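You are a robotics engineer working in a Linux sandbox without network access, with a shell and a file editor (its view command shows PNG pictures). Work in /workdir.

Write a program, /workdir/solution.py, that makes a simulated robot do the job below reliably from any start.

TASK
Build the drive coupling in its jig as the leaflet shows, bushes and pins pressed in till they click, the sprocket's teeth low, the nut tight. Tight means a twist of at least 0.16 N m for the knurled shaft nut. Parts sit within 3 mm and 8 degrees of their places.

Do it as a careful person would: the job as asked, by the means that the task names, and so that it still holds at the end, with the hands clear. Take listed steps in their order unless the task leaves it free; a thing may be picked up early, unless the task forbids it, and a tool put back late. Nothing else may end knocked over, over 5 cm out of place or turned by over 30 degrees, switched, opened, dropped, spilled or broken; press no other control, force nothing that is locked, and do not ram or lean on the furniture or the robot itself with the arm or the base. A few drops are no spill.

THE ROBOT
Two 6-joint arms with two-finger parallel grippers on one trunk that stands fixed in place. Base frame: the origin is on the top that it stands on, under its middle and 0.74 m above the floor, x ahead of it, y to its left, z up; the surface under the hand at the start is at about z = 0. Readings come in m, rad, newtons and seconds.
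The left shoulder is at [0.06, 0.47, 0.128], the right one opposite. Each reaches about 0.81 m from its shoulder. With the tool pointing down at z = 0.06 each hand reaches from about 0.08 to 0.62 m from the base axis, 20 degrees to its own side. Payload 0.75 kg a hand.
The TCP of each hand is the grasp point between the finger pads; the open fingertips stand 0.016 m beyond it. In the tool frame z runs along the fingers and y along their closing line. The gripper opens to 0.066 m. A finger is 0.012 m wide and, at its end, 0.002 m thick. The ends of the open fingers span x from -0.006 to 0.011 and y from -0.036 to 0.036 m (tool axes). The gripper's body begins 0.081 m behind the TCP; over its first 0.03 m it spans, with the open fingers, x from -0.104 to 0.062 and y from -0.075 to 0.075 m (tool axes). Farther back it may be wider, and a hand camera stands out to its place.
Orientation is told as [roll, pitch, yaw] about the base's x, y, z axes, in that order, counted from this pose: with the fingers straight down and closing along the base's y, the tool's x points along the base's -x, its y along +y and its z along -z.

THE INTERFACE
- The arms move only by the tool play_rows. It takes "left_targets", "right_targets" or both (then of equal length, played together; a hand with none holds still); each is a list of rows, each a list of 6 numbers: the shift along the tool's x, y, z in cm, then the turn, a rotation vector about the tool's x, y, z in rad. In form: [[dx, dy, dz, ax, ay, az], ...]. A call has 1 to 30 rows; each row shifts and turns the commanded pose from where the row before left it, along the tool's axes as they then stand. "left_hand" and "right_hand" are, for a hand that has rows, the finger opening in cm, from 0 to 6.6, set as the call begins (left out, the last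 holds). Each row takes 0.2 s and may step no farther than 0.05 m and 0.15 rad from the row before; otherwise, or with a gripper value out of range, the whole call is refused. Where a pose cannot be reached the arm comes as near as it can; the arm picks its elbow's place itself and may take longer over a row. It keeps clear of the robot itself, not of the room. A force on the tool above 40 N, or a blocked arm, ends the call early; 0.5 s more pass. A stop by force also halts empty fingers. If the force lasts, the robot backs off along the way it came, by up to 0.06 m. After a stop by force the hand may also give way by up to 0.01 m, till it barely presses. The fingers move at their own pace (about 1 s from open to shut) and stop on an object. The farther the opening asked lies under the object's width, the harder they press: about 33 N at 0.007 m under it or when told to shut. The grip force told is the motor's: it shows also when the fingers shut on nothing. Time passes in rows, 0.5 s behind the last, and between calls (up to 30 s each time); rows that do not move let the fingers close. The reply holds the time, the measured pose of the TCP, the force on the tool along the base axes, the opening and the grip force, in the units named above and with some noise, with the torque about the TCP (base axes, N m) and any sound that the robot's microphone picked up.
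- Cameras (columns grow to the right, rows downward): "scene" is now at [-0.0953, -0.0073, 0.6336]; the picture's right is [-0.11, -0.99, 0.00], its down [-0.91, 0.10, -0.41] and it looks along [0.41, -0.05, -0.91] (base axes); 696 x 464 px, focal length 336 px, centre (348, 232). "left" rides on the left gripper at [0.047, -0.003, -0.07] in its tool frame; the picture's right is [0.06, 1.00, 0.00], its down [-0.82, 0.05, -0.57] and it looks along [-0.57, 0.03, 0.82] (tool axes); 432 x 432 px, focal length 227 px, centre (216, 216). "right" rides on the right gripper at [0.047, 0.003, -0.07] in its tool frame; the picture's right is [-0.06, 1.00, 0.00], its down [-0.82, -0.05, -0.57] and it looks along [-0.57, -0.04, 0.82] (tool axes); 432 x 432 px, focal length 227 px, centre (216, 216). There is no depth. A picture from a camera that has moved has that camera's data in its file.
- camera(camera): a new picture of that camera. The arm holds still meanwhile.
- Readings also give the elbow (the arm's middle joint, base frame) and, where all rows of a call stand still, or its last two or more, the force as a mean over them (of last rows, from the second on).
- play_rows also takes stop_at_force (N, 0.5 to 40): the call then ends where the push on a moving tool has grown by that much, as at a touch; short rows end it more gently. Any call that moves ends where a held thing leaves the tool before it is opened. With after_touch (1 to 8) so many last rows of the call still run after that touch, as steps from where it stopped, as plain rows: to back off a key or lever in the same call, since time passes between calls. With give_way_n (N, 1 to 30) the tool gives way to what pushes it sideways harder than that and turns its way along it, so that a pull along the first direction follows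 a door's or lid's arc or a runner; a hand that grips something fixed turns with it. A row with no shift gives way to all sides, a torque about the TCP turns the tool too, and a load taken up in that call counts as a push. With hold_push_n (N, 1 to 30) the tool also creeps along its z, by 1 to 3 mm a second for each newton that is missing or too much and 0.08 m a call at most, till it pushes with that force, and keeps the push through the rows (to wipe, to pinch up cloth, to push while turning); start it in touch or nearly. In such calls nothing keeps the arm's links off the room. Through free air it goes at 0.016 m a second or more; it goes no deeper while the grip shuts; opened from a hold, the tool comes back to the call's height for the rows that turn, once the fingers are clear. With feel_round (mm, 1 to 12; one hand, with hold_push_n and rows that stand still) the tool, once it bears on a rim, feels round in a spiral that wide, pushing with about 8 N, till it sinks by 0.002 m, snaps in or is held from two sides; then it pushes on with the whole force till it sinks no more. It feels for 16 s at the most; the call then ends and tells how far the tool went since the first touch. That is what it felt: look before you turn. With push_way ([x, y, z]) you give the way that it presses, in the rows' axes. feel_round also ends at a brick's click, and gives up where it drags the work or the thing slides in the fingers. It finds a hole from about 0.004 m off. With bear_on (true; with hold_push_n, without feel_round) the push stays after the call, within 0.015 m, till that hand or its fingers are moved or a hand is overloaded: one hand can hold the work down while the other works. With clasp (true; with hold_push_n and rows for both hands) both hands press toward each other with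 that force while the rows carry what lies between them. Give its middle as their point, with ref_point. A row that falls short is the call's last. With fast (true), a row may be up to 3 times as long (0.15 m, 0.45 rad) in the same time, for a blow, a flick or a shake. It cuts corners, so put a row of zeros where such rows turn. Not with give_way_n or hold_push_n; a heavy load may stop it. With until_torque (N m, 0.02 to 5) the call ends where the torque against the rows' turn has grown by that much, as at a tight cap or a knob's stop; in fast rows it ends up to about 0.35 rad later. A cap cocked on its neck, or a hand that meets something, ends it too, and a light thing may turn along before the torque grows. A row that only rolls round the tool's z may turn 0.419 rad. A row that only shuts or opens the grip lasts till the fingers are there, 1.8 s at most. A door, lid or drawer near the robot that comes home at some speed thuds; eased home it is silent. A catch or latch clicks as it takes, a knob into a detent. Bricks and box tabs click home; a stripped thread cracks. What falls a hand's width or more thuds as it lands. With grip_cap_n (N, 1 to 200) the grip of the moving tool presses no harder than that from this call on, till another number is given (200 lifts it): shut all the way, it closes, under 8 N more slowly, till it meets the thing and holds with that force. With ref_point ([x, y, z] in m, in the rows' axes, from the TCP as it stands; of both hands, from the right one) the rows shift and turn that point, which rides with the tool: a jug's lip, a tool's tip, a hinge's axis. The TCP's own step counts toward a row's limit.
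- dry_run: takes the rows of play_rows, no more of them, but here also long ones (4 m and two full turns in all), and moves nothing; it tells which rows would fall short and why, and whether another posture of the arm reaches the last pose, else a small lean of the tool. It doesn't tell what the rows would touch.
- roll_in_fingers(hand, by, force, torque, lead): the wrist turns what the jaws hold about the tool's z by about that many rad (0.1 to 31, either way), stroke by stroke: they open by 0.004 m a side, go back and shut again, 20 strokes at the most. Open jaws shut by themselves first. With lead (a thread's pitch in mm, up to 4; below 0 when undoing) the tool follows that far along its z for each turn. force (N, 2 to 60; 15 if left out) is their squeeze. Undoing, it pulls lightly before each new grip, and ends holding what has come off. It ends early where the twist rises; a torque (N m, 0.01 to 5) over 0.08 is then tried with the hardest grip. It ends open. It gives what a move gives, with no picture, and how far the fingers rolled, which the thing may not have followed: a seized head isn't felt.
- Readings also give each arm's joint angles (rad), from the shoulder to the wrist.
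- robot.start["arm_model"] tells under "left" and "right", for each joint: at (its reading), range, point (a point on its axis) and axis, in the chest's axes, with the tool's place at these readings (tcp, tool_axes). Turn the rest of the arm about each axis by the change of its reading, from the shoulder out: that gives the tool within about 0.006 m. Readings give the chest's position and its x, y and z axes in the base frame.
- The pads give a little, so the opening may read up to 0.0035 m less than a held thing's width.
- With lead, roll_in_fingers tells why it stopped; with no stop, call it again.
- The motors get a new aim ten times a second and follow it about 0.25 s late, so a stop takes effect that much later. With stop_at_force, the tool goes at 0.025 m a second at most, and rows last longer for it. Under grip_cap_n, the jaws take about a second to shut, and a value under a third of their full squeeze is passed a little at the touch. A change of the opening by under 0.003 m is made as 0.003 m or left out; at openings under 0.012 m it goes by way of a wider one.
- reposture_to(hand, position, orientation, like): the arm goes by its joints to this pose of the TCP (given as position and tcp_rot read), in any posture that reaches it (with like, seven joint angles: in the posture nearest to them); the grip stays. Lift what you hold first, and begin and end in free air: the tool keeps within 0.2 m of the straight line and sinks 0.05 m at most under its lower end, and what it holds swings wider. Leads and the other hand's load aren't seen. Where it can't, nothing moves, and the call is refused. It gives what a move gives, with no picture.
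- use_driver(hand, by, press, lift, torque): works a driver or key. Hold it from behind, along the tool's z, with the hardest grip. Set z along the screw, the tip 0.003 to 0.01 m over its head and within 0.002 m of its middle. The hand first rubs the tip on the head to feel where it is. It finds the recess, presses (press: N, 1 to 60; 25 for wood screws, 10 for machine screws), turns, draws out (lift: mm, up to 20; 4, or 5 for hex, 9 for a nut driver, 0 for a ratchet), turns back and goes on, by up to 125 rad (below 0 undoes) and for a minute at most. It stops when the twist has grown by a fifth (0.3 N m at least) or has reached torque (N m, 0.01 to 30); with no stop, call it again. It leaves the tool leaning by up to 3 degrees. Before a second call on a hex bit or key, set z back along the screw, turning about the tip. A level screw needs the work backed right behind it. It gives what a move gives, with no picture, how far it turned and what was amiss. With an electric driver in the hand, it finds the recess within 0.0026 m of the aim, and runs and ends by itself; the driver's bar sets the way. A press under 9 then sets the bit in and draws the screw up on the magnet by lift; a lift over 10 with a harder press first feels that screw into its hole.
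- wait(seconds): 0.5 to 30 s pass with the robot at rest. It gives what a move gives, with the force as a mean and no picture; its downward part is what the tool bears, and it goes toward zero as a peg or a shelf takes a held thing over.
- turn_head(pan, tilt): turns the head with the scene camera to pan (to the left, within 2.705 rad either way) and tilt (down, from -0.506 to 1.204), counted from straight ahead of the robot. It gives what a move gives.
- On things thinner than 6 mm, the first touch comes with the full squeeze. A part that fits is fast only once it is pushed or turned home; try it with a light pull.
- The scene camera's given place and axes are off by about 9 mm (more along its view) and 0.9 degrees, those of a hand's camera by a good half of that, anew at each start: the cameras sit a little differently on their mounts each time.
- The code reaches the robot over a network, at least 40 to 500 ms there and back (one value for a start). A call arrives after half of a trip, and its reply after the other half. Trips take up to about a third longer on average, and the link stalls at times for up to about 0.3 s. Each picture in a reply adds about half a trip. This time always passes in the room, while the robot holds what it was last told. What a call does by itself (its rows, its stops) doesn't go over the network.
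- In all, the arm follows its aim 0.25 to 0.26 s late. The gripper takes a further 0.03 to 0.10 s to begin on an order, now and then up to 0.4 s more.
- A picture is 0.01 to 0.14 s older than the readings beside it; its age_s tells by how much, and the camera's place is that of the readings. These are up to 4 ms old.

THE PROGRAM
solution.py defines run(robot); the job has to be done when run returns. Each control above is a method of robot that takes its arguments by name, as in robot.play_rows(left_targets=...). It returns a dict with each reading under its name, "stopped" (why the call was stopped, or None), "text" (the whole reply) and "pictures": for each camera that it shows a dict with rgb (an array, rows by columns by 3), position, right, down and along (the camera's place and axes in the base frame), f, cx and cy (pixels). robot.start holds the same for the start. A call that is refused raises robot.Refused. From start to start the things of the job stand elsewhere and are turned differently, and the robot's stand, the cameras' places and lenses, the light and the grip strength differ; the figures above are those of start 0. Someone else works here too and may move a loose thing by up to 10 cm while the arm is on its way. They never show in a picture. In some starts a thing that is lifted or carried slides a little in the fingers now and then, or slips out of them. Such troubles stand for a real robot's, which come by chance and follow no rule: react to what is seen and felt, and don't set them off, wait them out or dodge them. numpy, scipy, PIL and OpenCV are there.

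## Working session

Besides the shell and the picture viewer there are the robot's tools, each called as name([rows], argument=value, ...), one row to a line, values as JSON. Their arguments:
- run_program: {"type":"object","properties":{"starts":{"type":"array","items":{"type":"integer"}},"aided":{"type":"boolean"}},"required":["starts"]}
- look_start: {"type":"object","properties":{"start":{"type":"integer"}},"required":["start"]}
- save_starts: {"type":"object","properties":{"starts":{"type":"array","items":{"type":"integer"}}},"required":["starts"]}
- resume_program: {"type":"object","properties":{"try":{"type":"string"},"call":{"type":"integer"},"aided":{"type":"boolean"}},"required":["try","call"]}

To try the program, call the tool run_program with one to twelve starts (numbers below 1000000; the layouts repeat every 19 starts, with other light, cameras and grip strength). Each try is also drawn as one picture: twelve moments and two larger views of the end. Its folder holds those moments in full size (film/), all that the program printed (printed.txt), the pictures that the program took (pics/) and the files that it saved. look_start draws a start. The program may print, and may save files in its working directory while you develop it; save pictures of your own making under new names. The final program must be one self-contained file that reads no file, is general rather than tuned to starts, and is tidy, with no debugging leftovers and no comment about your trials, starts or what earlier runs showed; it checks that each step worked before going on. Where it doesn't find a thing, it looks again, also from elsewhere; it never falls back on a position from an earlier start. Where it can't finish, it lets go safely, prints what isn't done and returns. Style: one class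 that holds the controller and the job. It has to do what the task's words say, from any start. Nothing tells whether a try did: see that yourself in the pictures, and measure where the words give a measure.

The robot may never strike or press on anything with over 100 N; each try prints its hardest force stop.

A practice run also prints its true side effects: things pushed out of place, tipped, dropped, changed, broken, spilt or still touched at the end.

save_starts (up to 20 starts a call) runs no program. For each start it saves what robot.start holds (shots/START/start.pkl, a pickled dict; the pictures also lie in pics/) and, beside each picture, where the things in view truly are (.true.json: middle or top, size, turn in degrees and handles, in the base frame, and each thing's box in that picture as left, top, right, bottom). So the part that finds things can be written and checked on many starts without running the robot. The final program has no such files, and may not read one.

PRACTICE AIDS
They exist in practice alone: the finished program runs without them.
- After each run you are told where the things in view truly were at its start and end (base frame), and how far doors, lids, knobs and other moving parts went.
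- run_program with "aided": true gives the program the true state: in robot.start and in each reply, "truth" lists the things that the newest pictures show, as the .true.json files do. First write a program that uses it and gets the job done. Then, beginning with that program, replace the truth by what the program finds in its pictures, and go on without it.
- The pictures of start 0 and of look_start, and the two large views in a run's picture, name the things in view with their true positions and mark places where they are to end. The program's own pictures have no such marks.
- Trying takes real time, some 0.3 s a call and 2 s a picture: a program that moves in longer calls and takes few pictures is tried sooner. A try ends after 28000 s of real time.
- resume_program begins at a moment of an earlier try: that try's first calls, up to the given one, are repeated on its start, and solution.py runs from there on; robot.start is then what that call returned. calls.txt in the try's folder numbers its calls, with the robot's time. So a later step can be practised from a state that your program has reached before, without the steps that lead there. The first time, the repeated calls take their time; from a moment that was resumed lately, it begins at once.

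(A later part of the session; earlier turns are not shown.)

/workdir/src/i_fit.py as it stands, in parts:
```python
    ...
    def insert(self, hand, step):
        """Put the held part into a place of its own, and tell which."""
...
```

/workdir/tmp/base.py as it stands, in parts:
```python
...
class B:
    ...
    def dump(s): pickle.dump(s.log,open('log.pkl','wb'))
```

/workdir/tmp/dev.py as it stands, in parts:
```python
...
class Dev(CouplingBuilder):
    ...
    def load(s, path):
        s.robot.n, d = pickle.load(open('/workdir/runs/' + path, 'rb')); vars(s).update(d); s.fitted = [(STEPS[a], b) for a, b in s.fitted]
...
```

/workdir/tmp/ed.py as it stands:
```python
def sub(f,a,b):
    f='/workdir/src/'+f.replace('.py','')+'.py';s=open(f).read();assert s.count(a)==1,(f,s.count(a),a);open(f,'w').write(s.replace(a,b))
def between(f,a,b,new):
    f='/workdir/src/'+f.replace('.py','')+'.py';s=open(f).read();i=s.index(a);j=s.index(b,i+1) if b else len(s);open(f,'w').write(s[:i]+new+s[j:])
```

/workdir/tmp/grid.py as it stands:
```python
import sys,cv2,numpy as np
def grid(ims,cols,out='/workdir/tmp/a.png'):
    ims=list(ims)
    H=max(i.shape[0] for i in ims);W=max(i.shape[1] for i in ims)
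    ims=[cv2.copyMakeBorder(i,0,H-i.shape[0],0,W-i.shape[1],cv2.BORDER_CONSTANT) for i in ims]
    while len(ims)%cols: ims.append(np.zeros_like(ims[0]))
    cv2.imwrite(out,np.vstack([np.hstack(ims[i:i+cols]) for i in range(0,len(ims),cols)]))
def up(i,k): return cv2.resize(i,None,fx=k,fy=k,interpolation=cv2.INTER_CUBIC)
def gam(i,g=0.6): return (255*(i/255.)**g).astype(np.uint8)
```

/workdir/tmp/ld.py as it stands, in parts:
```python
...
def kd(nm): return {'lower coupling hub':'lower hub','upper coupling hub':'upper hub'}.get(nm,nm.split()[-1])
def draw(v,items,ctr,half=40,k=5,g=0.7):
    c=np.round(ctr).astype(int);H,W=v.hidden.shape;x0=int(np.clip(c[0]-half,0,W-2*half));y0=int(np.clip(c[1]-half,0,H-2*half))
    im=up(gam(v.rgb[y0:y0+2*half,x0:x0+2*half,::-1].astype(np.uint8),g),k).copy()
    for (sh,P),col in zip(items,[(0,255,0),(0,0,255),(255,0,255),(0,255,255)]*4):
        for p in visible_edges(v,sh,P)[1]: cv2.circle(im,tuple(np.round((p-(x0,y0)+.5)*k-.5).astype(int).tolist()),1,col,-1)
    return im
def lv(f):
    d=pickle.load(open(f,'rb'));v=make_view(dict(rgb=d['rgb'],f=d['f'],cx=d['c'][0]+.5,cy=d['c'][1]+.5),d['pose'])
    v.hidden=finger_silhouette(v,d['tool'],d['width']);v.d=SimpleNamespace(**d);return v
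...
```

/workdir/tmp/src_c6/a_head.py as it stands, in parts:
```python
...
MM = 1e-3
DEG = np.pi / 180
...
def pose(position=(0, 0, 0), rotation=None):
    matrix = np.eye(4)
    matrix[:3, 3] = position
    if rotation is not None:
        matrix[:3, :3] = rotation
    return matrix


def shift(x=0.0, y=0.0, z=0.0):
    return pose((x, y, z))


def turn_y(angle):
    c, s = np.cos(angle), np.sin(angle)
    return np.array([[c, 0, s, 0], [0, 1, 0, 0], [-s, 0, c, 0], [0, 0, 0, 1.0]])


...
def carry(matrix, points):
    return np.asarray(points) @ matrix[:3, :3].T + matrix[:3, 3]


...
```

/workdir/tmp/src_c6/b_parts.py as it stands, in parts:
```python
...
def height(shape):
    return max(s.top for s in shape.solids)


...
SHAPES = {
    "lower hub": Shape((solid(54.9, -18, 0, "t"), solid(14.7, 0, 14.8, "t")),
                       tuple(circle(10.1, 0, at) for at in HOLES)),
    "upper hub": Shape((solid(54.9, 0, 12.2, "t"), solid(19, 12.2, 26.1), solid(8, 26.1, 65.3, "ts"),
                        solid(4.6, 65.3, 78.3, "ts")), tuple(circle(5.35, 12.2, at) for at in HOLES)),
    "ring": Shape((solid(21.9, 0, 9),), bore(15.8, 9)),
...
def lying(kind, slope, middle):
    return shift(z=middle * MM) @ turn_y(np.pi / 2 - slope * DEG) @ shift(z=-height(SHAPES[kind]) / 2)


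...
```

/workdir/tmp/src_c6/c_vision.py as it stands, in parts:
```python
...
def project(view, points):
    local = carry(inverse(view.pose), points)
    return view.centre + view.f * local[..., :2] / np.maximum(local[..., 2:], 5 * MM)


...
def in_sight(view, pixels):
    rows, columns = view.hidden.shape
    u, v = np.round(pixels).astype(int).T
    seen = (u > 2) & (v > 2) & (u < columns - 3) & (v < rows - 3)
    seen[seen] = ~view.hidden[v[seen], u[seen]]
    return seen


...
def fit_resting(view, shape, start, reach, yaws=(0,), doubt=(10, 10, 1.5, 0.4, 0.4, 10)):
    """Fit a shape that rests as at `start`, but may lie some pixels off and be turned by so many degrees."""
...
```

```bash
cd /workdir && python3 tmp/sum.py 032_start 150 | grep -v "out of reach" | uniq -c | grep -v -E "last ==|built and" | cut -c5-170 | head -150
```

```text
  1 ===== 032_start76
  1 ## pin right cost 1.0 lean 0 [0.3 -0.3] ov 0.83 ('put', ([0.13
  1   held 486 q 0.67 [-1.8 0.5 5.3 0 -2.6 -0.2]
  1 ## pin left cost 2.0 lean 0 [0.4 0.08] ov 0.78 ('put', ([0.08,
  1   Setback: the pin has to be taken another way.
  1 ## pin left cost 1.3 lean 15 [0.4 0.08] ov 0.78 ('put', ([0.16
  1   held 577 q 0.51 [0.7 -0.1 -8.8 0 7.7 0.8]
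  1   SEARCH pin 584 587 [([0.16, 0.2 ])]
  1 ## nut right cost 1.3 lean 0 [0.31 -0.46] ov 0.88 cpu 0.1
  1   [781 play_rows] stopped in row 5 (right hand): the held thing left the tool; the commanded pose is now the measured one
  1   Setback: the right arm was stopped: stopped in row 5 (right hand): the held thing left the tool; the commanded pose is now the measured one.
  1 ## nut right cost 1.3 lean 0 [0.29 -0.4 ] ov 0.87 cpu 0.1
  1   measure 792 FAIL [0.28 -0.4 ]
  1   Setback: the nut is not where it was.
  1 ## nut right cost 1.3 lean 0 [0.29 -0.4 ] ov 0.82 cpu 3.0
  1   measure 802 FAIL [0.28 -0.4 ]
  1   Setback: the nut is not where it was.
  1   SEARCH nut 807 830 [([0.28, -0.4 ])]
  1 ## nut right cost 1.3 lean 0 [0.28 -0.4 ] ov 0.92 cpu 0.1
  1   measure 837 q 0.52 [-0.1 0.6 -0.9 0 ]
  1   HOME 846 True 8 (0.4 0.5 4.9 F-2,-1,3) (-0.3 -0.1 2.3 F-2,-2,3) (-0.2 -0.2 2.1 F-7,-2,17) (-0.2 -0.1 2.0 F-12,-5,28) (-0.2 -0.1 1.9 F-15,-5,35) (-0.3 
  1   NUT n 244 base 0.11 [0.06 0.01 0.04 0.02 0.04 0.04 0.02 0.05] tip 4.4 Fz 11.9 hub yaw -1
  1   Setback: the nut does not get tight.
  1   inspect 1251 q 0.45 rise -1.3 [0.4 -0.8 -1.8 -0.2 -0.4 0 ]
  1   NUT n 127 base 0.12 [-0.02 0.01 0.01 0.01 0.02 -0.01 -0.01 0.02] tip 5.7 Fz 16.0 hub yaw -2
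  1   Setback: the nut does not get tight.
  1   inspect 1428 q 0.41 rise 0.5 [0.3 -0.9 -0.1 0 0 0 ]
  1   NUT n 52 base 0.14 [-0.02 -0.02 -0.01 -0.04 -0.01 -0.02 -0.03 -0.04] tip 3.4 Fz -4.1 hub yaw -3
  1   File "solution.py", line 873, in play
  1   self.reply = self.robot.play_rows(**{hand + "_targets": rows[first:first + 30]}, **options)
  1   File "solution.py", line 1776, in call
  1   if s.n > 1500 or False: raise RuntimeError('too long')
  1   RuntimeError: too long
  1 ===== 032_start80
  1 ## bush left cost 0.0 lean 0 [0.26 0.41] ov 0.84 cpu 1.1
  1   feel 115 13 (0.7 -1.1 0.4 F4) (0.7 -1.2 0.3 F8) (0.2 -0.5 -0.5 F7) (-1.2 0.5 -1.2 F5) w 0.0155 lean 0.7
  1   held 118 q 0.81 [-4.3 0 0.3 0 -9.8 -2.6]
  1 ## pin left cost 0.9 lean 30 [0.5 0.05] ov 0.84 cpu 0.3
  1   measure 470 q 0.69 [-26.7 -1.3 0 -31.9]
  1   Setback: the pin has to be taken another way.
  1 ## pin right cost 1.5 lean 8 [0.63 -0.23] ov 0.72 ('put', ([0.
  1   held 549 q 0.61 [0.4 1.3 -3.5 0 4.7 1.3]
  1 ## collar right cost 1.0 lean 15 [0.22 -0.28] ov 0.87 cpu 5.5
  1   held 670 q 0.85 [-0.2 -0.1 -1.5 0 -4.9 0 ]
  1   inspect 696 q 0.72 rise 7.7 [1.2 0.4 6.9 -0.1 1. 0 ]
  1   press 715 6:(1 7.2 F4) 12:(3 -0.6 F10) 0:(1 -0.6 F3) []
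  1 ## sprocket left cost 0.2 lean 0 [0.16 -0.02] ov 0.84 cpu 0.2
  1   [758 play_rows] stopped in row 5 (left hand): the held thing left the tool; the commanded pose is now the measured one
  1   Setback: the left arm was stopped: stopped in row 5 (left hand): the held thing left the tool; the commanded pose is now the measured one.
  1 ## nut left cost 1.5 lean 0 [0.25 -0.05] ov 0.90 cpu 0.1
  1   NUT n 75 base 0.13 [0 -0.02 0.02 0.02 0.08 0.14 0.21 0.26] tip 5.0 Fz 16.1 hub yaw 1
  1   inspect 993 q 0.83 rise 2.7 [-1.2 0.1 2.1 0.4 -0.5 0 ]
  1 ===== 032_start82
  1 ## pin right cost 1.1 lean 17 [0.29 -0.24] ov 0.83 ('put', ([0
  1   [506 play_rows] stopped in row 4 (right hand): the held thing left the tool; the commanded pose is now the measured one
  1   Setback: the right arm was stopped: stopped in row 4 (right hand): the held thing left the tool; the commanded pose is now the measured one.
  1 ## pin right cost 1.6 lean 15 [0.3 -0.24] ov 0.83 ('put', ([0.
  1   held 529 q 0.70 [-1.8 -1.1 4.1 0.1 0.3 0.8]
  1 ## pin right cost 3.2 lean 30 [0.06 0.1 ] ov 0.81 cpu 0.3
  1   inspect 590 q 0.92 rise 7.8 [-1. 0 7.5 1. -0.8 0 ]
  1 ## pin right cost 1.1 lean 33 [-0.12 -0.11] ov 0.69 ('put', ([
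  1   HOME 618 True 8 (-0.7 -0.2 8.1 F3,-2,2) (-1.1 0.9 5.9 F1,-2,2) (0.6 -0.6 3.1 F4,-4,5) (-0.3 0.7 3.0 F2,-4,8) (-0.5 0.7 2.9 F3,-7,13) (-0.3 0.5 2.9 F1,
  1   held 621 q 0.53 [2.4 -0.1 -3.2 0.1 3.4 0.7]
  1 ## collar right cost 1.8 lean 0 [0.26 -0.15] ov 0.85 cpu 0.3
  1   measure 733 FAIL [0.26 -0.15]
  1   Setback: the collar is not where it was.
  1 ## collar right cost 2.3 lean 0 [0.25 -0.08] ov 0.96 cpu 0.3
  1   Setback: the collar has to be taken another way.
  1 ## collar right cost 4.7 lean 0 [0.25 -0.08] ov 0.96 cpu 4.4
  1   HOME 758 False 5 (-1.8 10.7 28.1 F-1,-1,29) (-2.9 9.6 27.6 F2,1,30) (-3.5 8.3 27.3 F-4,-3,26) (-3.7 8.8 26.9 F0,1,29) (0.9 6.2 31.5 F-2,2,8)
  1   Setback: the hand is held up.
  1 ## collar right cost 3.5 lean 0 [0.25 -0.09] ov 0.96 cpu 0.3
  1   Setback: the collar has to be taken another way.
  1 ## collar left cost 5.7 lean 0 [0.25 -0.09] ov 0.96 cpu 5.0
  1   HOME 790 False 10 (-0.2 -1.5 32.6 F0,-2,6) (0.1 -1.6 32.8 F4,-10,8) (-0.2 -0.2 32.3 F-3,9,8) (-0.1 -1.3 32.7 F-1,2,10) (-0.2 -1.3 32.5 F-0,2,13) (-0.5
  1   Setback: the hand is held up.
  1 ## collar right cost 2.0 lean 0 [0.25 -0.09] ov 0.96 cpu 0.3
  1   Setback: the collar has to be taken another way.
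  1 ## nut right cost 1.3 lean 0 [0.15 -0.19] ov 0.88 cpu 0.1
  1   NUT n 73 base 0.16 [0.03 0.03 0.04 0 0.07 0.15 0.18 0.24] tip 7.1 Fz 12.3 hub yaw 1
  1 ===== 032_start83
  1 ## pin right cost 2.1 lean 15 [0.48 -0.05] ov 0.92 ('put', ([0
  1   held 518 q 0.56 [0.6 1. -4.1 0 4.3 1.3]
  1 ## collar right cost 1.2 lean 15 [0.52 -0.12] ov 0.86 cpu 5.5
  1   HOME 644 True 11 (0.3 0.1 1.9 F-8,-9,3) (0.3 0.1 1.9 F-9,-8,6) (0.4 0.2 1.9 F-7,-6,8) (0.3 0.4 1.8 F-5,-3,10) (0.3 0.4 1.8 F-12,-9,10) (0.3 0.3 1.8 F7
  1   held 647 q 0.77 [-2.7 -0.4 3.2 0.1 -5.6 0.5]
  1   held 650 q 0.69 [-0.6 0 -1. 0.1 -4.5 0.6]
  1 ## nut left cost 1.3 lean 0 [0.2 -0.02] ov 0.97 cpu 0.1
  1   NUT n 77 base 0.16 [0 0.1 0.11 0.05 0.03 0.17 0.22 0.27] tip 4.9 Fz 12.1 hub yaw 0
  1 ===== 032_start85
  1 ## collar left cost 2.7 lean 0 [0.46 0.06] ov 0.88 cpu 0.2
  1   Setback: the collar has to be taken another way.
  1 ## sprocket left cost 0.2 lean 0 [0.2 -0.02] ov 0.91 cpu 0.3
  1   [712 play_rows] stopped in row 5 (left hand): the held thing left the tool; the commanded pose is now the measured one
  1   Setback: the left arm was stopped: stopped in row 5 (left hand): the held thing left the tool; the commanded pose is now the measured one.
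  1 ## nut right cost 0.7 lean 15 [0.33 -0.3 ] ov 0.94 ('put', ([0
  1   held 772 q 0.49 [1. -0.1 -0.9 0 -2.4 0.1]
  1 ## nut left cost 1.3 lean 0 [0.2 -0.02] ov 0.93 cpu 0.1
  1   NUT n 76 base 0.14 [-0.02 0.01 0.13 0.15 0.21 0.12 0.18 0.24] tip 5.2 Fz 12.3 hub yaw 1
  1 ===== 032_start86
  1 ## pin left cost 0.9 lean 22 [0.23 -0.12] ov 0.76 cpu 0.3
  1   SEARCH pin 509 514 [([0.44, 0.06])]
  1 ## pin right cost 2.2 lean 36 [0.44 0.06] ov 0.87 cpu 0.1
  1   Setback: the pin has to be taken another way.
  1 ## pin right cost 7.2 lean 36 [0.44 0.06] ov 0.87 cpu 4.6
  1   Setback: the pin has to be taken another way.
  1 ## pin right cost 2.0 lean 31 [0.44 0.07] ov 0.87 ('put', ([0.
  1   held 551 q 0.73 [-1.7 0.2 3.7 0 0.8 -1.1]
  1 ## bearing left cost 5.5 lean 0 [0.49 0.06] ov 0.81 cpu 5.9
  1   Setback: the bearing has to be taken another way.
  1 ## nut left cost 1.3 lean 0 [0.2 -0.02] ov 0.96 cpu 0.1
  1   NUT n 74 base 0.14 [-0.01 -0.01 -0.02 0.06 0.16 0.11 0.24 0.26] tip 6.9 Fz 9.8 hub yaw 1
  1 ===== 032_start87
  1 ## ring left cost 1.5 lean 0 [0.07 0.26] ov 0.98 cpu 0.4
  1   held 54 q 0.90 [0.7 0 3.3 -0.1 1.5 0 ]
  1 ## pin right cost 1.3 lean 22 [0.21 -0.3 ] ov 0.85 cpu 0.5
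  1   Setback: the pin has to be taken another way.
  1 ## pin right cost 1.0 lean 0 [0.2 -0.3] ov 0.85 ('put', ([0.1 
  1   held 462 q 0.76 [-2.2 0.8 4.5 -0.1 -0.8 0.1]
  1 ## pin left cost 1.1 lean 0 [0.33 0.04] ov 0.80 ('put', ([0.32
  1   measure 553 q 0.83 [-11.4 -49.2 -0.1 -163.7]
  1   Setback: the pin has to be taken another way.
  1 ## nut right cost 1.3 lean 0 [0.34 -0.08] ov 0.91 cpu 0.1
  1   NUT n 74 base 0.15 [-0.04 -0.02 -0.02 0.03 0.07 0.1 0.15 0.27] tip 7.2 Fz 12.9 hub yaw 1
  1 ===== 032_start90
  1 ## bush left cost 0.0 lean 0 [0.33 0.1 ] ov 0.75 cpu 0.9
  1   held 152 q 0.58 [2.3 0.2 -1.2 -0.3 5.5 2.2]
  1 ## bush left cost 0.0 lean 0 [0.4 0.11] ov 0.80 cpu 0.3
  1   held 259 q 0.47 [0.6 0.2 -0.6 0.1 1.5 0 ]
  1 ## pin right cost 1.0 lean 30 [0.35 -0.06] ov 0.77 cpu 0.6
  1   Setback: the pin has to be taken another way.
  1 ## pin right cost 2.2 lean 30 [0.25 -0.33] ov 0.83 cpu 0.4
  1   inspect 433 q 0.92 rise 7.4 [0 0.8 6.8 1. -0.9 0 ]
  1 ## pin right cost 1.0 lean 0 [0.48 -0.11] ov 0.76 ('put', ([0.
  1   held 465 q 0.63 [0.7 1.2 -5.7 0 7.1 1.6]
  1 ## pin left cost 0.8 lean 30 [0.21 -0.16] ov 0.81 cpu 0.3
  1   HOME 493 True 15 (-0.1 -1.4 1.2 F-1,7,4) (-0.0 -1.5 1.2 F-1,5,5) (-0.2 -1.5 1.2 F-1,5,6) (-0.1 -1.4 1.1 F-1,-0,7) (-0.0 -1.4 1.2 F-2,10,5) (-0.1 0.0 1
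  1 ## pin right cost 1.1 lean 13 [0.35 -0.06] ov 0.77 ('put', ([0
  1   held 555 q 0.82 [-3. 0.8 5.8 -0.1 -1.2 0.2]
  1 ## pin left cost 0.8 lean 30 [0.21 -0.16] ov 0.77 cpu 0.1
  1   HOME 585 True 16 (-0.6 -1.0 1.0 F-2,11,4) (-0.7 -1.1 1.1 F-1,11,6) (-0.8 -1.3 1.0 F-2,7,8) (-0.8 -1.5 1.1 F-1,6,9) (-0.6 -1.5 1.1 F-2,12,7) (-0.4 -1.2
  1   [587 play_rows] stopped in row 5 (left hand): the held thing left the tool; the commanded pose is now the measured one
  1   Setback: the left arm was stopped: stopped in row 5 (left hand): the held thing left the tool; the commanded pose is now the measured one.
  1 ## bearing left cost 2.1 lean 0 [0.46 0.06] ov 0.91 cpu 0.3
  1   SEARCH collar 705 741 [([0.45, -0.14])]
  1 ## collar right cost 1.6 lean 0 [0.45 -0.14] ov 0.96 cpu 0.3
  1   inspect 783 q 0.74 rise 2.5 [0.9 0 1.9 -0.1 0.5 0 ]
  1 ## nut left cost 1.3 lean 0 [0.19 0.12] ov 0.89 cpu 0.1
  1   NUT n 73 base 0.12 [0 -0.01 0 0 0.06 0.09 0.21 0.26] tip 8.7 Fz 9.3 hub yaw 1
  1 ===== 032_start92
```

```bash
cd /workdir && python3 tmp/sum.py 032_start9[268] 150 | grep -v "out of reach" | uniq -c | grep -v -E "last ==|built and" | cut -c5-170 | head -70; cat tmp/sv.py; cat tmp/ld.py
```

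```text
  1 ===== 032_start92
  1 ## bush left cost 0.4 lean 0 [0.36 0.16] ov 0.87 cpu 0.6
  1   Setback: the bush has to be taken another way.
  1 ## bush left cost 0.2 lean 15 [0.17 0.39] ov 0.84 cpu 11.2
  1   held 214 q 0.74 [3.7 -0.1 -1.8 0.2 5.8 -2.4]
  1 ## collar left cost 1.9 lean 0 [0.25 -0.06] ov 0.88 cpu 0.3
  1   held 686 q 0.76 [0 0 0.6 0 4.1 0 ]
  1 ## nut left cost 3.1 lean 0 [0.1 0.06] ov 0.92 cpu 0.1
  1   NUT n 75 base 0.12 [-0.02 -0.04 0.03 0.05 0.11 0.15 0.23 0.3 ] tip 4.8 Fz 13.1 hub yaw 1
  1 ===== 032_start96
  1 ## pin left cost 1.6 lean 30 [0.4 0.02] ov 0.79 cpu 0.7
  1   Setback: the pin has to be taken another way.
  1 ## pin left cost 0.8 lean 30 [0.12 -0.2 ] ov 0.74 cpu 0.3
  1   inspect 535 q 0.90 rise 7.4 [0.4 0.7 6.8 -0.2 -1.3 0 ]
  1 ## pin right cost 1.2 lean 30 [0.05 -0.11] ov 0.87 ('put', ([0
  1   Setback: the pin has to be taken another way.
  1 ## pin right cost 0.7 lean 15 [0.05 -0.11] ov 0.87 ('put', ([0
  1   held 570 q 0.68 [-3.6 0.8 6.6 0.4 -4. 1.5]
  1 ## collar right cost 1.3 lean 0 [0.22 -0.21] ov 0.86 cpu 0.3
  1   [689 play_rows] stopped in row 5 (right hand): the held thing left the tool; the commanded pose is now the measured one
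  1   Setback: the right arm was stopped: stopped in row 5 (right hand): the held thing left the tool; the commanded pose is now the measured one.
  1 ## collar right cost 1.3 lean 0 [0.22 -0.21] ov 0.84 cpu 0.3
  1   held 710 q 0.83 [0.3 -0.4 10.7 0.5 -1.2 -0.2]
  1   [711 play_rows] heard: thud stopped in row 10 (right hand): the held thing left the tool; the commanded pose is now the measured one
  1   Setback: the right arm was stopped: stopped in row 10 (right hand): the held thing left the tool; the commanded pose is now the measured one.
  1 ## collar right cost 1.3 lean 0 [-0.06 -0.31] ov 0.88 cpu 0.3
  1   measure 720 FAIL [-0.06 -0.31]
  1   Setback: the collar is not where it was.
  1 ## collar right cost 1.3 lean 0 [-0.06 -0.31] ov 0.88 cpu 4.7
  1   measure 728 FAIL [-0.06 -0.31]
  1   Setback: the collar is not where it was.
  1   SEARCH collar 733 759 [([-0.07, -0.3 ])]
  1 ## collar right cost 1.3 lean 0 [-0.07 -0.3 ] ov 0.83 cpu 0.3
  1   measure 764 FAIL [-0.07 -0.3 ]
  1   Setback: the collar is not where it was.
  1   SEARCH collar 769 792 [([-0.07, -0.3 ])]
  1 ## collar right cost 1.3 lean 0 [-0.07 -0.3 ] ov 0.81 cpu 0.3
  1   measure 797 FAIL [-0.07 -0.3 ]
  1   Setback: the collar is not where it was.
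  1   SEARCH collar 802 827 [([-0.07, -0.3 ])]
  1 ## collar right cost 1.3 lean 0 [-0.07 -0.3 ] ov 0.82 cpu 0.3
  1   measure 832 FAIL [-0.07 -0.3 ]
  1   Setback: the collar is not where it was.
  1   SEARCH collar 837 863 [([-0.07, -0.3 ])]
  1 ## collar right cost 1.3 lean 0 [-0.07 -0.3 ] ov 0.82 cpu 0.2
  1   measure 868 FAIL [-0.07 -0.3 ]
  1   Setback: the collar is not where it was.
  1   SEARCH collar 873 896 [([-0.07, -0.3 ])]
  1 ## collar right cost 1.3 lean 0 [-0.07 -0.3 ] ov 0.82 cpu 0.3
  1   measure 901 FAIL [-0.07 -0.3 ]
  1   Setback: the collar is not where it was.
  1   SEARCH collar 906 931 [([-0.07, -0.3 ])]
  1   measure 936 FAIL [-0.07 -0.3 ]
  1   Setback: the collar is not where it was.
  1   SEARCH collar 941 967 [([-0.07, -0.3 ])]
  1   measure 972 FAIL [-0.07 -0.3 ]
  1   Setback: the collar is not where it was.
  1   SEARCH collar 977 1000 [([-0.07, -0.3 ])]
  1   measure 1005 FAIL [-0.07 -0.3 ]
  1   Setback: the collar is not where it was.
  1   Not fitted: 1 x collar, 1 x sprocket, 1 x nut.
  1 ===== 032_start98
  1 ## ring left cost 1.2 lean 15 [0.12 0.19] ov 0.97 cpu 7.1
  1   measure 51 FAIL [0.12 0.19]
  1   Setback: the ring is not where it was.
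  1 ## collar left cost 1.3 lean 15 [0.4 0.03] ov 0.89 cpu 5.4
  1   inspect 689 q 0.82 rise 4.5 [1. 0.1 3.9 0 -0.2 0 ]
  1   press 705 6:(1 4.3 F1) 12:(2 -0.7 F5) 0:(1 -0.3 F3) []
  1 ## nut right cost 2.0 lean 0 [0.48 -0.1 ] ov 0.96 cpu 0.1
  1   NUT n 76 base 0.15 [0.01 0.04 0.1 0.19 0.13 0.02 0.18 0.23] tip 3.5 Fz 12.0 hub yaw -1
# show saved views with their fits: half, then run:call ...
exec(open('/workdir/tmp/ld.py').read())
ims=[];half=int(sys.argv[1])
for a in sys.argv[2:]:
    if ':' in a:
        r,a=a.split(':');run=glob.glob('/workdir/runs/'+r.replace('.','_start'))[0];FT=pickle.load(open(run+'/fits.pkl','rb')) if glob.glob(run+'/fits.pkl') else []
    n=int(a);v=lv(run+'/v/%04d.pkl'%n);s=CouplingBuilder.__new__(CouplingBuilder);s.fitted=[(Step(*a),b) for a,b in v.d.fitted]
    it=[(SHAPES[k] if k else s.assembly(),P) for m,nm,k,P in FT if m==n]
    im=draw(v,it,(216,205),half,160/half);cv2.putText(im,str(n),(4,14),0,.5,(0,255,255),1);ims.append(im)
grid(ims,min(4,len(ims)))
import pickle,sys,json,glob,numpy as np
exec(compile(''.join(open(f).read()+'\n' for f in sorted(glob.glob('/workdir/src/*.py'))),'src','exec'))
sys.path.insert(0,'/workdir/tmp')
from grid import *
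np.set_printoptions(precision=2,suppress=True,linewidth=200)
def kd(nm): return {'lower coupling hub':'lower hub','upper coupling hub':'upper hub'}.get(nm,nm.split()[-1])
def draw(v,items,ctr,half=40,k=5,g=0.7):
    c=np.round(ctr).astype(int);H,W=v.hidden.shape;x0=int(np.clip(c[0]-half,0,W-2*half));y0=int(np.clip(c[1]-half,0,H-2*half))
    im=up(gam(v.rgb[y0:y0+2*half,x0:x0+2*half,::-1].astype(np.uint8),g),k).copy()
    for (sh,P),col in zip(items,[(0,255,0),(0,0,255),(255,0,255),(0,255,255)]*4):
        for p in visible_edges(v,sh,P)[1]: cv2.circle(im,tuple(np.round((p-(x0,y0)+.5)*k-.5).astype(int).tolist()),1,col,-1)
    return im
def lv(f):
    d=pickle.load(open(f,'rb'));v=make_view(dict(rgb=d['rgb'],f=d['f'],cx=d['c'][0]+.5,cy=d['c'][1]+.5),d['pose'])
    v.hidden=finger_silhouette(v,d['tool'],d['width']);v.d=SimpleNamespace(**d);return v
def state(run,name):
    s=CouplingBuilder.__new__(CouplingBuilder);n,d=pickle.load(open(f'/workdir/runs/{run}/st_{name}.pkl','rb'));vars(s).update(d);s.fitted=[(STEPS[a],b) for a,b in s.fitted];return s
def scene_pic(run,idx=-1):
    f=sorted(glob.glob(f'/workdir/runs/{run}/pics/*scene.png'),key=lambda f:int(f.split('/')[-1].split('_')[0]))[idx];j=json.load(open(f[:-3]+'json'));j=j.get('camera',j)
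    return dict(j,rgb=cv2.imread(f)[...,::-1])
def last_state(run):
    return state(run,sorted(glob.glob(f'/workdir/runs/{run}/st_*.pkl'))[-1][-6:-4])
def resurvey(s,run,idx=-1):
    p=scene_pic(run,idx);s.park=lambda h:None;s.robot=SimpleNamespace(camera=lambda camera:{'pictures':{'scene':p}});s.survey();return s
def clutter_map(s,k=6):
    H=((s.clutter<0)*(np.arange(GRID_SHAPE[2])+1)).max(2)
    im=cv2.applyColorMap(np.uint8(np.clip(H*12,0,255)),cv2.COLORMAP_JET);im[H==0]=255;im=up(im,k).copy()
    px=lambda x,y:(int(((y-GRID_CORNER[1])/GRID_STEP+.5)*k),int(((x-GRID_CORNER[0])/GRID_STEP+.5)*k))
    for x,y,r,b,t in s.obstacles(): cv2.circle(im,px(x,y),int(r/GRID_STEP*k),(0,0,0),1)
    return im[::-1,::-1][:].copy()
def layout(k):
    "a builder after the first survey of layout k, and the true things"
    run=(glob.glob('/workdir/runs/027_start%d'%k)+glob.glob('/workdir/runs/027_start%d'%(k+19))+glob.glob('/workdir/runs/026_start%d'%k)+glob.glob('/workdir/runs/024_start%d'%k))[0].split('/')[-1]
    s=state(run,'00' if run.startswith('027') else '01');s.fitted=[];s.parts=[];s.misses=[];resurvey(s,run,2 if len(glob.glob(f'/workdir/runs/{run}/pics/*scene.png'))>2 and not run.startswith('027') else -1)
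    T=pickle.load(open(f'/workdir/runs/{run}/truth.pkl','rb')) if run.startswith('027') else None
    return s,run,T
def truth_of(run):
    T={}
    if glob.glob(f'/workdir/runs/{run}/truth.pkl'): L=[pickle.load(open(f'/workdir/runs/{run}/truth.pkl','rb'))]
    else: L=[pickle.load(open(f,'rb'))['truth'] for f in sorted(glob.glob(f'/workdir/runs/{run}/v/*.pkl'))[:12]]
    for l in L:
        for t in l: T[(t['name'],round(t['centre'][0],2),round(t['centre'][1],2))]=t
    return [t for t in T.values()]
```

```bash
cd /workdir && python3 tmp/sv.py 110 032.76:792 837 839 1251 032.96:710 720 764 797; python3 - <<'E'
import pickle
for r,n in ((76,792),(76,1251),(96,764)):
    d=pickle.load(open(f'/workdir/runs/032_start{r}/v/{n:04d}.pkl','rb'))
    print([ {k:v for k,v in t.items() if k!='box'} for t in d['truth'] if 'nut' in t['name'] or 'collar' in t['name']])
E
```

```text
[{'name': 'brass distance collar', 'centre': [0.31, -0.001, 0.111], 'size': [0.025, 0.025, 0.014], 'yaw': -141.0, 'tilt': 0, 'foot_top_z': [0.104, 0.118]}, {'name': 'knurled shaft nut', 'centre': [0.285, -0.394, 0.008], 'size': [0.029, 0.029, 0.016], 'yaw': 100.0, 'tilt': 180, 'foot_top_z': [0.0, 0.016]}]
[{'name': 'knurled shaft nut', 'centre': [0.31, -0.001, 0.142], 'size': [0.029, 0.029, 0.016], 'yaw': 84.0, 'tilt': 180, 'foot_top_z': [0.134, 0.15]}]
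[{'name': 'brass distance collar', 'centre': [-0.074, -0.31, 0.013], 'size': [0.025, 0.025, 0.014], 'yaw': -108.0, 'tilt': 90, 'foot_top_z': [-0.004, 0.029]}, {'name': 'knurled shaft nut', 'centre': [0.029, -0.174, 0.008], 'size': [0.029, 0.029, 0.016], 'yaw': -128.0, 'tilt': 0, 'foot_top_z': [0.0, 0.016]}]Traceback (most recent call last):
  File "/workdir/tmp/sv.py", line 7, in <module>
    n=int(a);v=lv(run+'/v/%04d.pkl'%n);s=CouplingBuilder.__new__(CouplingBuilder);s.fitted=[(Step(*a),b) for a,b in v.d.fitted]
               ~~^^^^^^^^^^^^^^^^^^^^^
  File "<string>", line 14, in lv
FileNotFoundError: [Errno 2] No such file or directory: '/workdir/runs/032_start76/v/0839.pkl'
```

View /workdir/tmp/a.png

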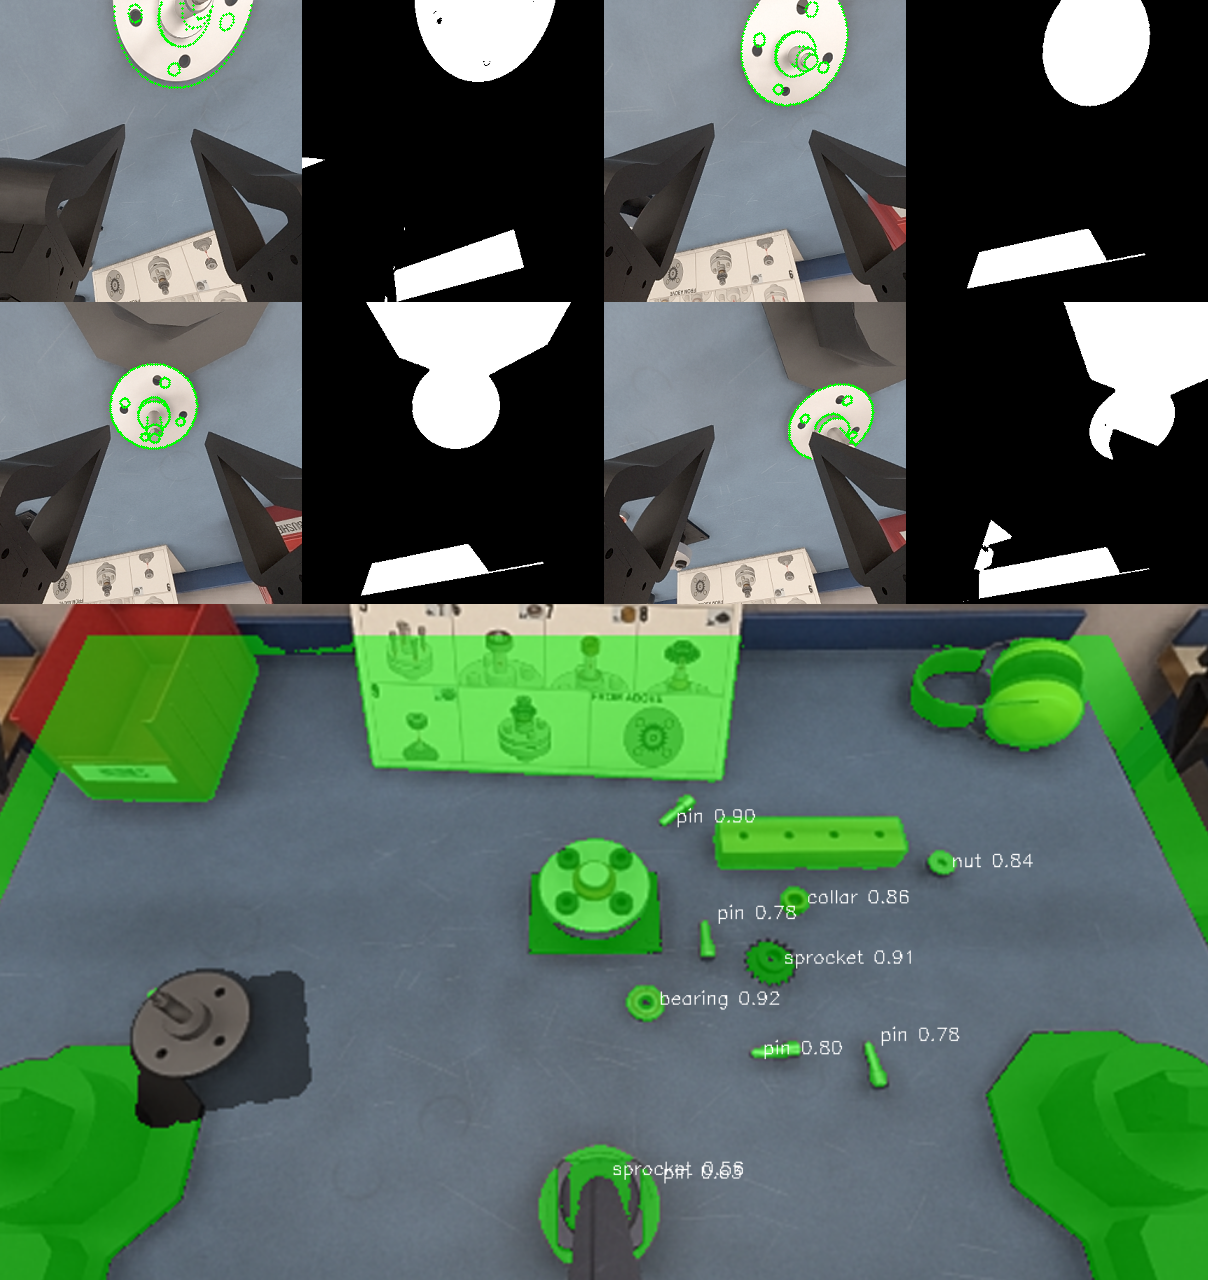

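```bash
cd /workdir && cat > tmp/e1.py <<'E'
import sys; sys.path.insert(0,'tmp')
from ed import *
between('b_parts','# How each part can rest','# From a pin that lies','''def lying(kind, slope, middle):
    """The pose of a part on its side, its top along x and raised by so many degrees."""
    return shift(z=middle * MM) @ turn_y(np.pi / 2 - slope * DEG) @ shift(z=-height(SHAPES[kind]) / 2)


def inverted(kind):
    return shift(z=height(SHAPES[kind])) @ turn_y(np.pi)


# How each part can rest on the bench: its poses over the spot under its middle. It is fitted from
# the first; each of the others, as after a fall, is a quarter turn from the one before.
STANCES = {
    "upper hub": {"upright": np.eye(4)},
    "ring": {"upright": np.eye(4), "lying": lying("ring", 0, 21.9)},
    "bush": {"upright": np.eye(4), "lying": lying("bush", 7, 11), "inverted": inverted("bush")},
    "pin": {"lying": lying("pin", 6, 7.3)},
    "bearing": {"upright": np.eye(4), "lying": lying("bearing", 0, 17.4)},
    "collar": {"upright": np.eye(4), "lying": lying("collar", 0, 12.45)},
    "sprocket": {"upright": np.eye(4)},
    "nut": {"upright": np.eye(4), "lying": lying("nut", 0, 14.3), "inverted": inverted("nut")},
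}

''')
E
python3 tmp/e1.py
cat > tmp/q8.py <<'E'
exec(open('/workdir/tmp/ld.py').read())
import os,time
rng=np.random.default_rng(0)
def scores(v,kind,xy):
    out={}
    for st,rest in STANCES[kind].items():
        out[st]=fit_resting(v,SHAPES[kind],shift(*xy)@rest,30,range(0,360,15) if st=='lying' else (0,))
    return out
rows=[]
for run in sorted(glob.glob('runs/03[12]_*'))[int(sys.argv[1])::2]:
    for n,nm,k,P in pickle.load(open(run+'/fits.pkl','rb')):
        if nm!='measure' or len(STANCES[k])<2: continue
        v=lv(run+'/v/%04d.pkl'%n); o=scores(v,k,P[:2,3]+rng.normal(0,.004,2))
        rows.append((run[5:],n,k,{s:(f.evidence,f.quality) for s,f in o.items()}))
pickle.dump(rows,open('tmp/neg%s.pkl'%sys.argv[1],'wb'))
E
time (python3 tmp/q8.py 0 & python3 tmp/q8.py 1; wait)
python3 - <<'E'
import pickle,numpy as np
R=pickle.load(open('/workdir/tmp/neg0.pkl','rb'))+pickle.load(open('/workdir/tmp/neg1.pkl','rb'))
for k in ('ring','bush','bearing','collar','nut'):
  for st in ('lying','inverted'):
    L=[(r[3][st][0]/r[3]['upright'][0],r[3][st][1]-r[3]['upright'][1],r[0],r[1],r[3]['upright'][1]) for r in R if r[2]==k and st in r[3]]
    if L:
        L.sort(reverse=True); print(k,st,len(L),'median %.2f'%np.median([l[0] for l in L]),[('%.2f/%.2f/%.2f'%(l[0],l[1],l[4]),l[2][2:],l[3]) for l in L[:4]])
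E
```

```text
ring lying 49 median -0.14 [('0.04/-0.62/0.94', '1_start58', 42), ('-0.00/-0.65/0.95', '2_start86', 49), ('-0.00/-0.67/0.97', '1_start69', 46), ('-0.04/-0.61/0.90', '2_start96', 45)]
bush lying 198 median 0.14 [('0.35/-0.45/0.90', '1_start54', 178), ('0.34/-0.46/0.88', '2_start82', 137), ('0.34/-0.45/0.87', '2_start96', 187), ('0.33/-0.45/0.87', '2_start86', 89)]
bush inverted 198 median 0.15 [('0.61/-0.45/0.99', '1_start54', 229), ('0.55/-0.47/0.99', '1_start54', 239), ('0.49/-0.48/0.98', '2_start96', 238), ('0.46/-0.44/0.90', '2_start87', 246)]
bearing lying 51 median 0.01 [('0.29/-0.44/0.88', '2_start86', 622), ('0.26/-0.48/0.92', '1_start56', 593), ('0.21/-0.52/0.94', '2_start86', 620), ('0.21/-0.49/0.89', '1_start62', 612)]
collar lying 63 median 0.11 [('0.40/-0.38/0.89', '1_start59', 615), ('0.30/-0.45/0.88', '2_start83', 632), ('0.30/-0.44/0.87', '2_start76', 697), ('0.29/-0.41/0.85', '2_start86', 666)]
nut lying 71 median 0.10 [('1.09/-0.04/0.41', '2_start76', 837), ('0.58/-0.20/0.63', '2_start76', 790), ('0.41/-0.24/0.65', '2_start76', 773), ('0.35/-0.23/0.62', '1_start54', 744)]
nut inverted 71 median 0.35 [('5.50/0.21/0.41', '2_start76', 837), ('3.10/0.24/0.63', '2_start76', 790), ('2.83/0.19/0.65', '2_start76', 800), ('2.68/0.19/0.68', '2_start76', 835)]
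real	1m10.098s
user	2m8.315s
sys	0m10.457s
```

```bash
cd /workdir && cat > tmp/q9.py <<'E'
exec(open('/workdir/tmp/ld.py').read())
ims=[];ex=[]
for f in sorted(glob.glob('runs/030_*/v/*.pkl'))+['runs/032_start76/v/%04d.pkl'%n for n in (792,802,837)]+['runs/032_start96/v/%04d.pkl'%n for n in (720,728,764,797,832)]:
    v=lv(f)
    if v.d.held: continue
    for t in v.d.truth:
        k=kd(t['name'])
        if k not in STANCES or k=='pin' or t.get('tilt',0)<20: continue
        c=np.array(t['centre']);d=np.linalg.norm(c-v.pose[:3,3]);px=project(v,c[None])
        if d>0.2 or not in_sight(v,px+[[-25,0],[25,0],[0,25],[0,-25],[0,0]]).all(): continue
        o={st:fit_resting(v,SHAPES[k],shift(*c[:2])@rest,30,range(0,360,15) if st=='lying' else (0,)) for st,rest in STANCES[k].items()}
        b=max(o,key=lambda s:o[s].evidence)
        print(f[5:],k,t['tilt'],'d %.2f'%d,b,' '.join('%s %.0f/%.2f'%(s[0],x.evidence,x.quality) for s,x in o.items()))
        ims.append(draw(v,[(SHAPES[k],o[b].pose)],project(v,carry(o[b].pose,[[0,0,.008]]))[0],40,2.5))
grid(ims[:30],6)
E
python3 tmp/q9.py
```

```text
030_start0/v/0124.pkl bush 180 d 0.18 inverted u 22/0.57 l 6/0.36 i 65/0.84
030_start0/v/0129.pkl bush 180 d 0.18 inverted u 6/0.37 l 17/0.49 i 66/0.85
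030_start0/v/0131.pkl bush 180 d 0.16 inverted u 6/0.35 l 29/0.51 i 82/0.87
030_start0/v/0145.pkl bush 83 d 0.17 lying u 1/0.32 l 51/0.75 i 2/0.31
030_start0/v/0145.pkl bush 180 d 0.20 inverted u 5/0.36 l 17/0.45 i 61/0.85
030_start0/v/0164.pkl bush 83 d 0.17 lying u 6/0.38 l 73/0.88 i 16/0.43
030_start0/v/0169.pkl bush 83 d 0.15 lying u -2/0.28 l 64/0.81 i -4/0.28
030_start0/v/0261.pkl nut 180 d 0.17 inverted u 40/0.77 l 12/0.40 i 81/0.85
030_start11/v/0060.pkl bush 83 d 0.18 lying u 5/0.36 l 50/0.80 i -0/0.30
030_start11/v/0065.pkl bush 83 d 0.16 lying u -1/0.28 l 62/0.85 i -2/0.28
030_start11/v/0067.pkl bush 83 d 0.13 lying u -6/0.24 l 66/0.84 i -11/0.23
030_start11/v/0082.pkl bush 83 d 0.18 lying u -0/0.30 l 66/0.86 i -7/0.24
030_start11/v/0105.pkl bush 83 d 0.17 lying u -4/0.25 l 74/0.85 i -7/0.24
030_start11/v/0110.pkl bush 83 d 0.16 lying u 5/0.37 l 56/0.81 i 0/0.30
030_start11/v/0110.pkl bush 83 d 0.18 lying u 1/0.31 l 49/0.68 i -17/0.16
030_start11/v/0118.pkl bush 83 d 0.16 lying u 1/0.31 l 55/0.79 i -4/0.27
030_start11/v/0146.pkl bush 83 d 0.16 lying u 0/0.30 l 54/0.79 i -7/0.25
030_start5/v/0085.pkl bush 83 d 0.17 lying u -2/0.28 l 48/0.75 i 1/0.30
030_start5/v/0087.pkl bush 83 d 0.14 lying u -3/0.27 l 55/0.71 i -7/0.26
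030_start5/v/0101.pkl bush 83 d 0.19 lying u 2/0.33 l 38/0.68 i 1/0.31
030_start5/v/0101.pkl bush 83 d 0.17 lying u 8/0.40 l 43/0.73 i -4/0.26
030_start5/v/0128.pkl bush 83 d 0.15 lying u -5/0.24 l 54/0.74 i 0/0.30
030_start5/v/0128.pkl bush 83 d 0.15 lying u -1/0.29 l 57/0.79 i -3/0.28
030_start5/v/0174.pkl bush 180 d 0.18 inverted u 5/0.36 l 4/0.34 i 59/0.79
030_start5/v/0288.pkl bush 83 d 0.15 lying u 10/0.41 l 80/0.79 i 1/0.31
030_start5/v/0288.pkl bush 83 d 0.15 lying u 1/0.31 l 53/0.77 i -7/0.25
030_start5/v/0290.pkl bush 83 d 0.12 lying u -7/0.24 l 66/0.63 i -11/0.24
030_start5/v/0303.pkl bush 83 d 0.17 lying u 3/0.34 l 63/0.76 i 6/0.34
030_start5/v/0303.pkl bush 83 d 0.17 lying u 1/0.31 l 55/0.81 i -10/0.22
032_start76/v/0792.pkl nut 180 d 0.11 inverted u 16/0.42 l 13/0.37 i 90/0.67
032_start76/v/0802.pkl nut 180 d 0.11 inverted u 19/0.44 l 9/0.34 i 92/0.67
032_start76/v/0837.pkl nut 180 d 0.11 inverted u 16/0.41 l 13/0.35 i 79/0.62
032_start96/v/0720.pkl collar 90 d 0.13 lying u 6/0.36 l 64/0.77
032_start96/v/0728.pkl collar 90 d 0.13 lying u 10/0.39 l 68/0.81
032_start96/v/0764.pkl collar 90 d 0.13 lying u 5/0.35 l 56/0.71
032_start96/v/0797.pkl collar 90 d 0.13 lying u 2/0.32 l 58/0.72
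032_start96/v/0832.pkl collar 90 d 0.13 lying u -2/0.28 l 57/0.72
```

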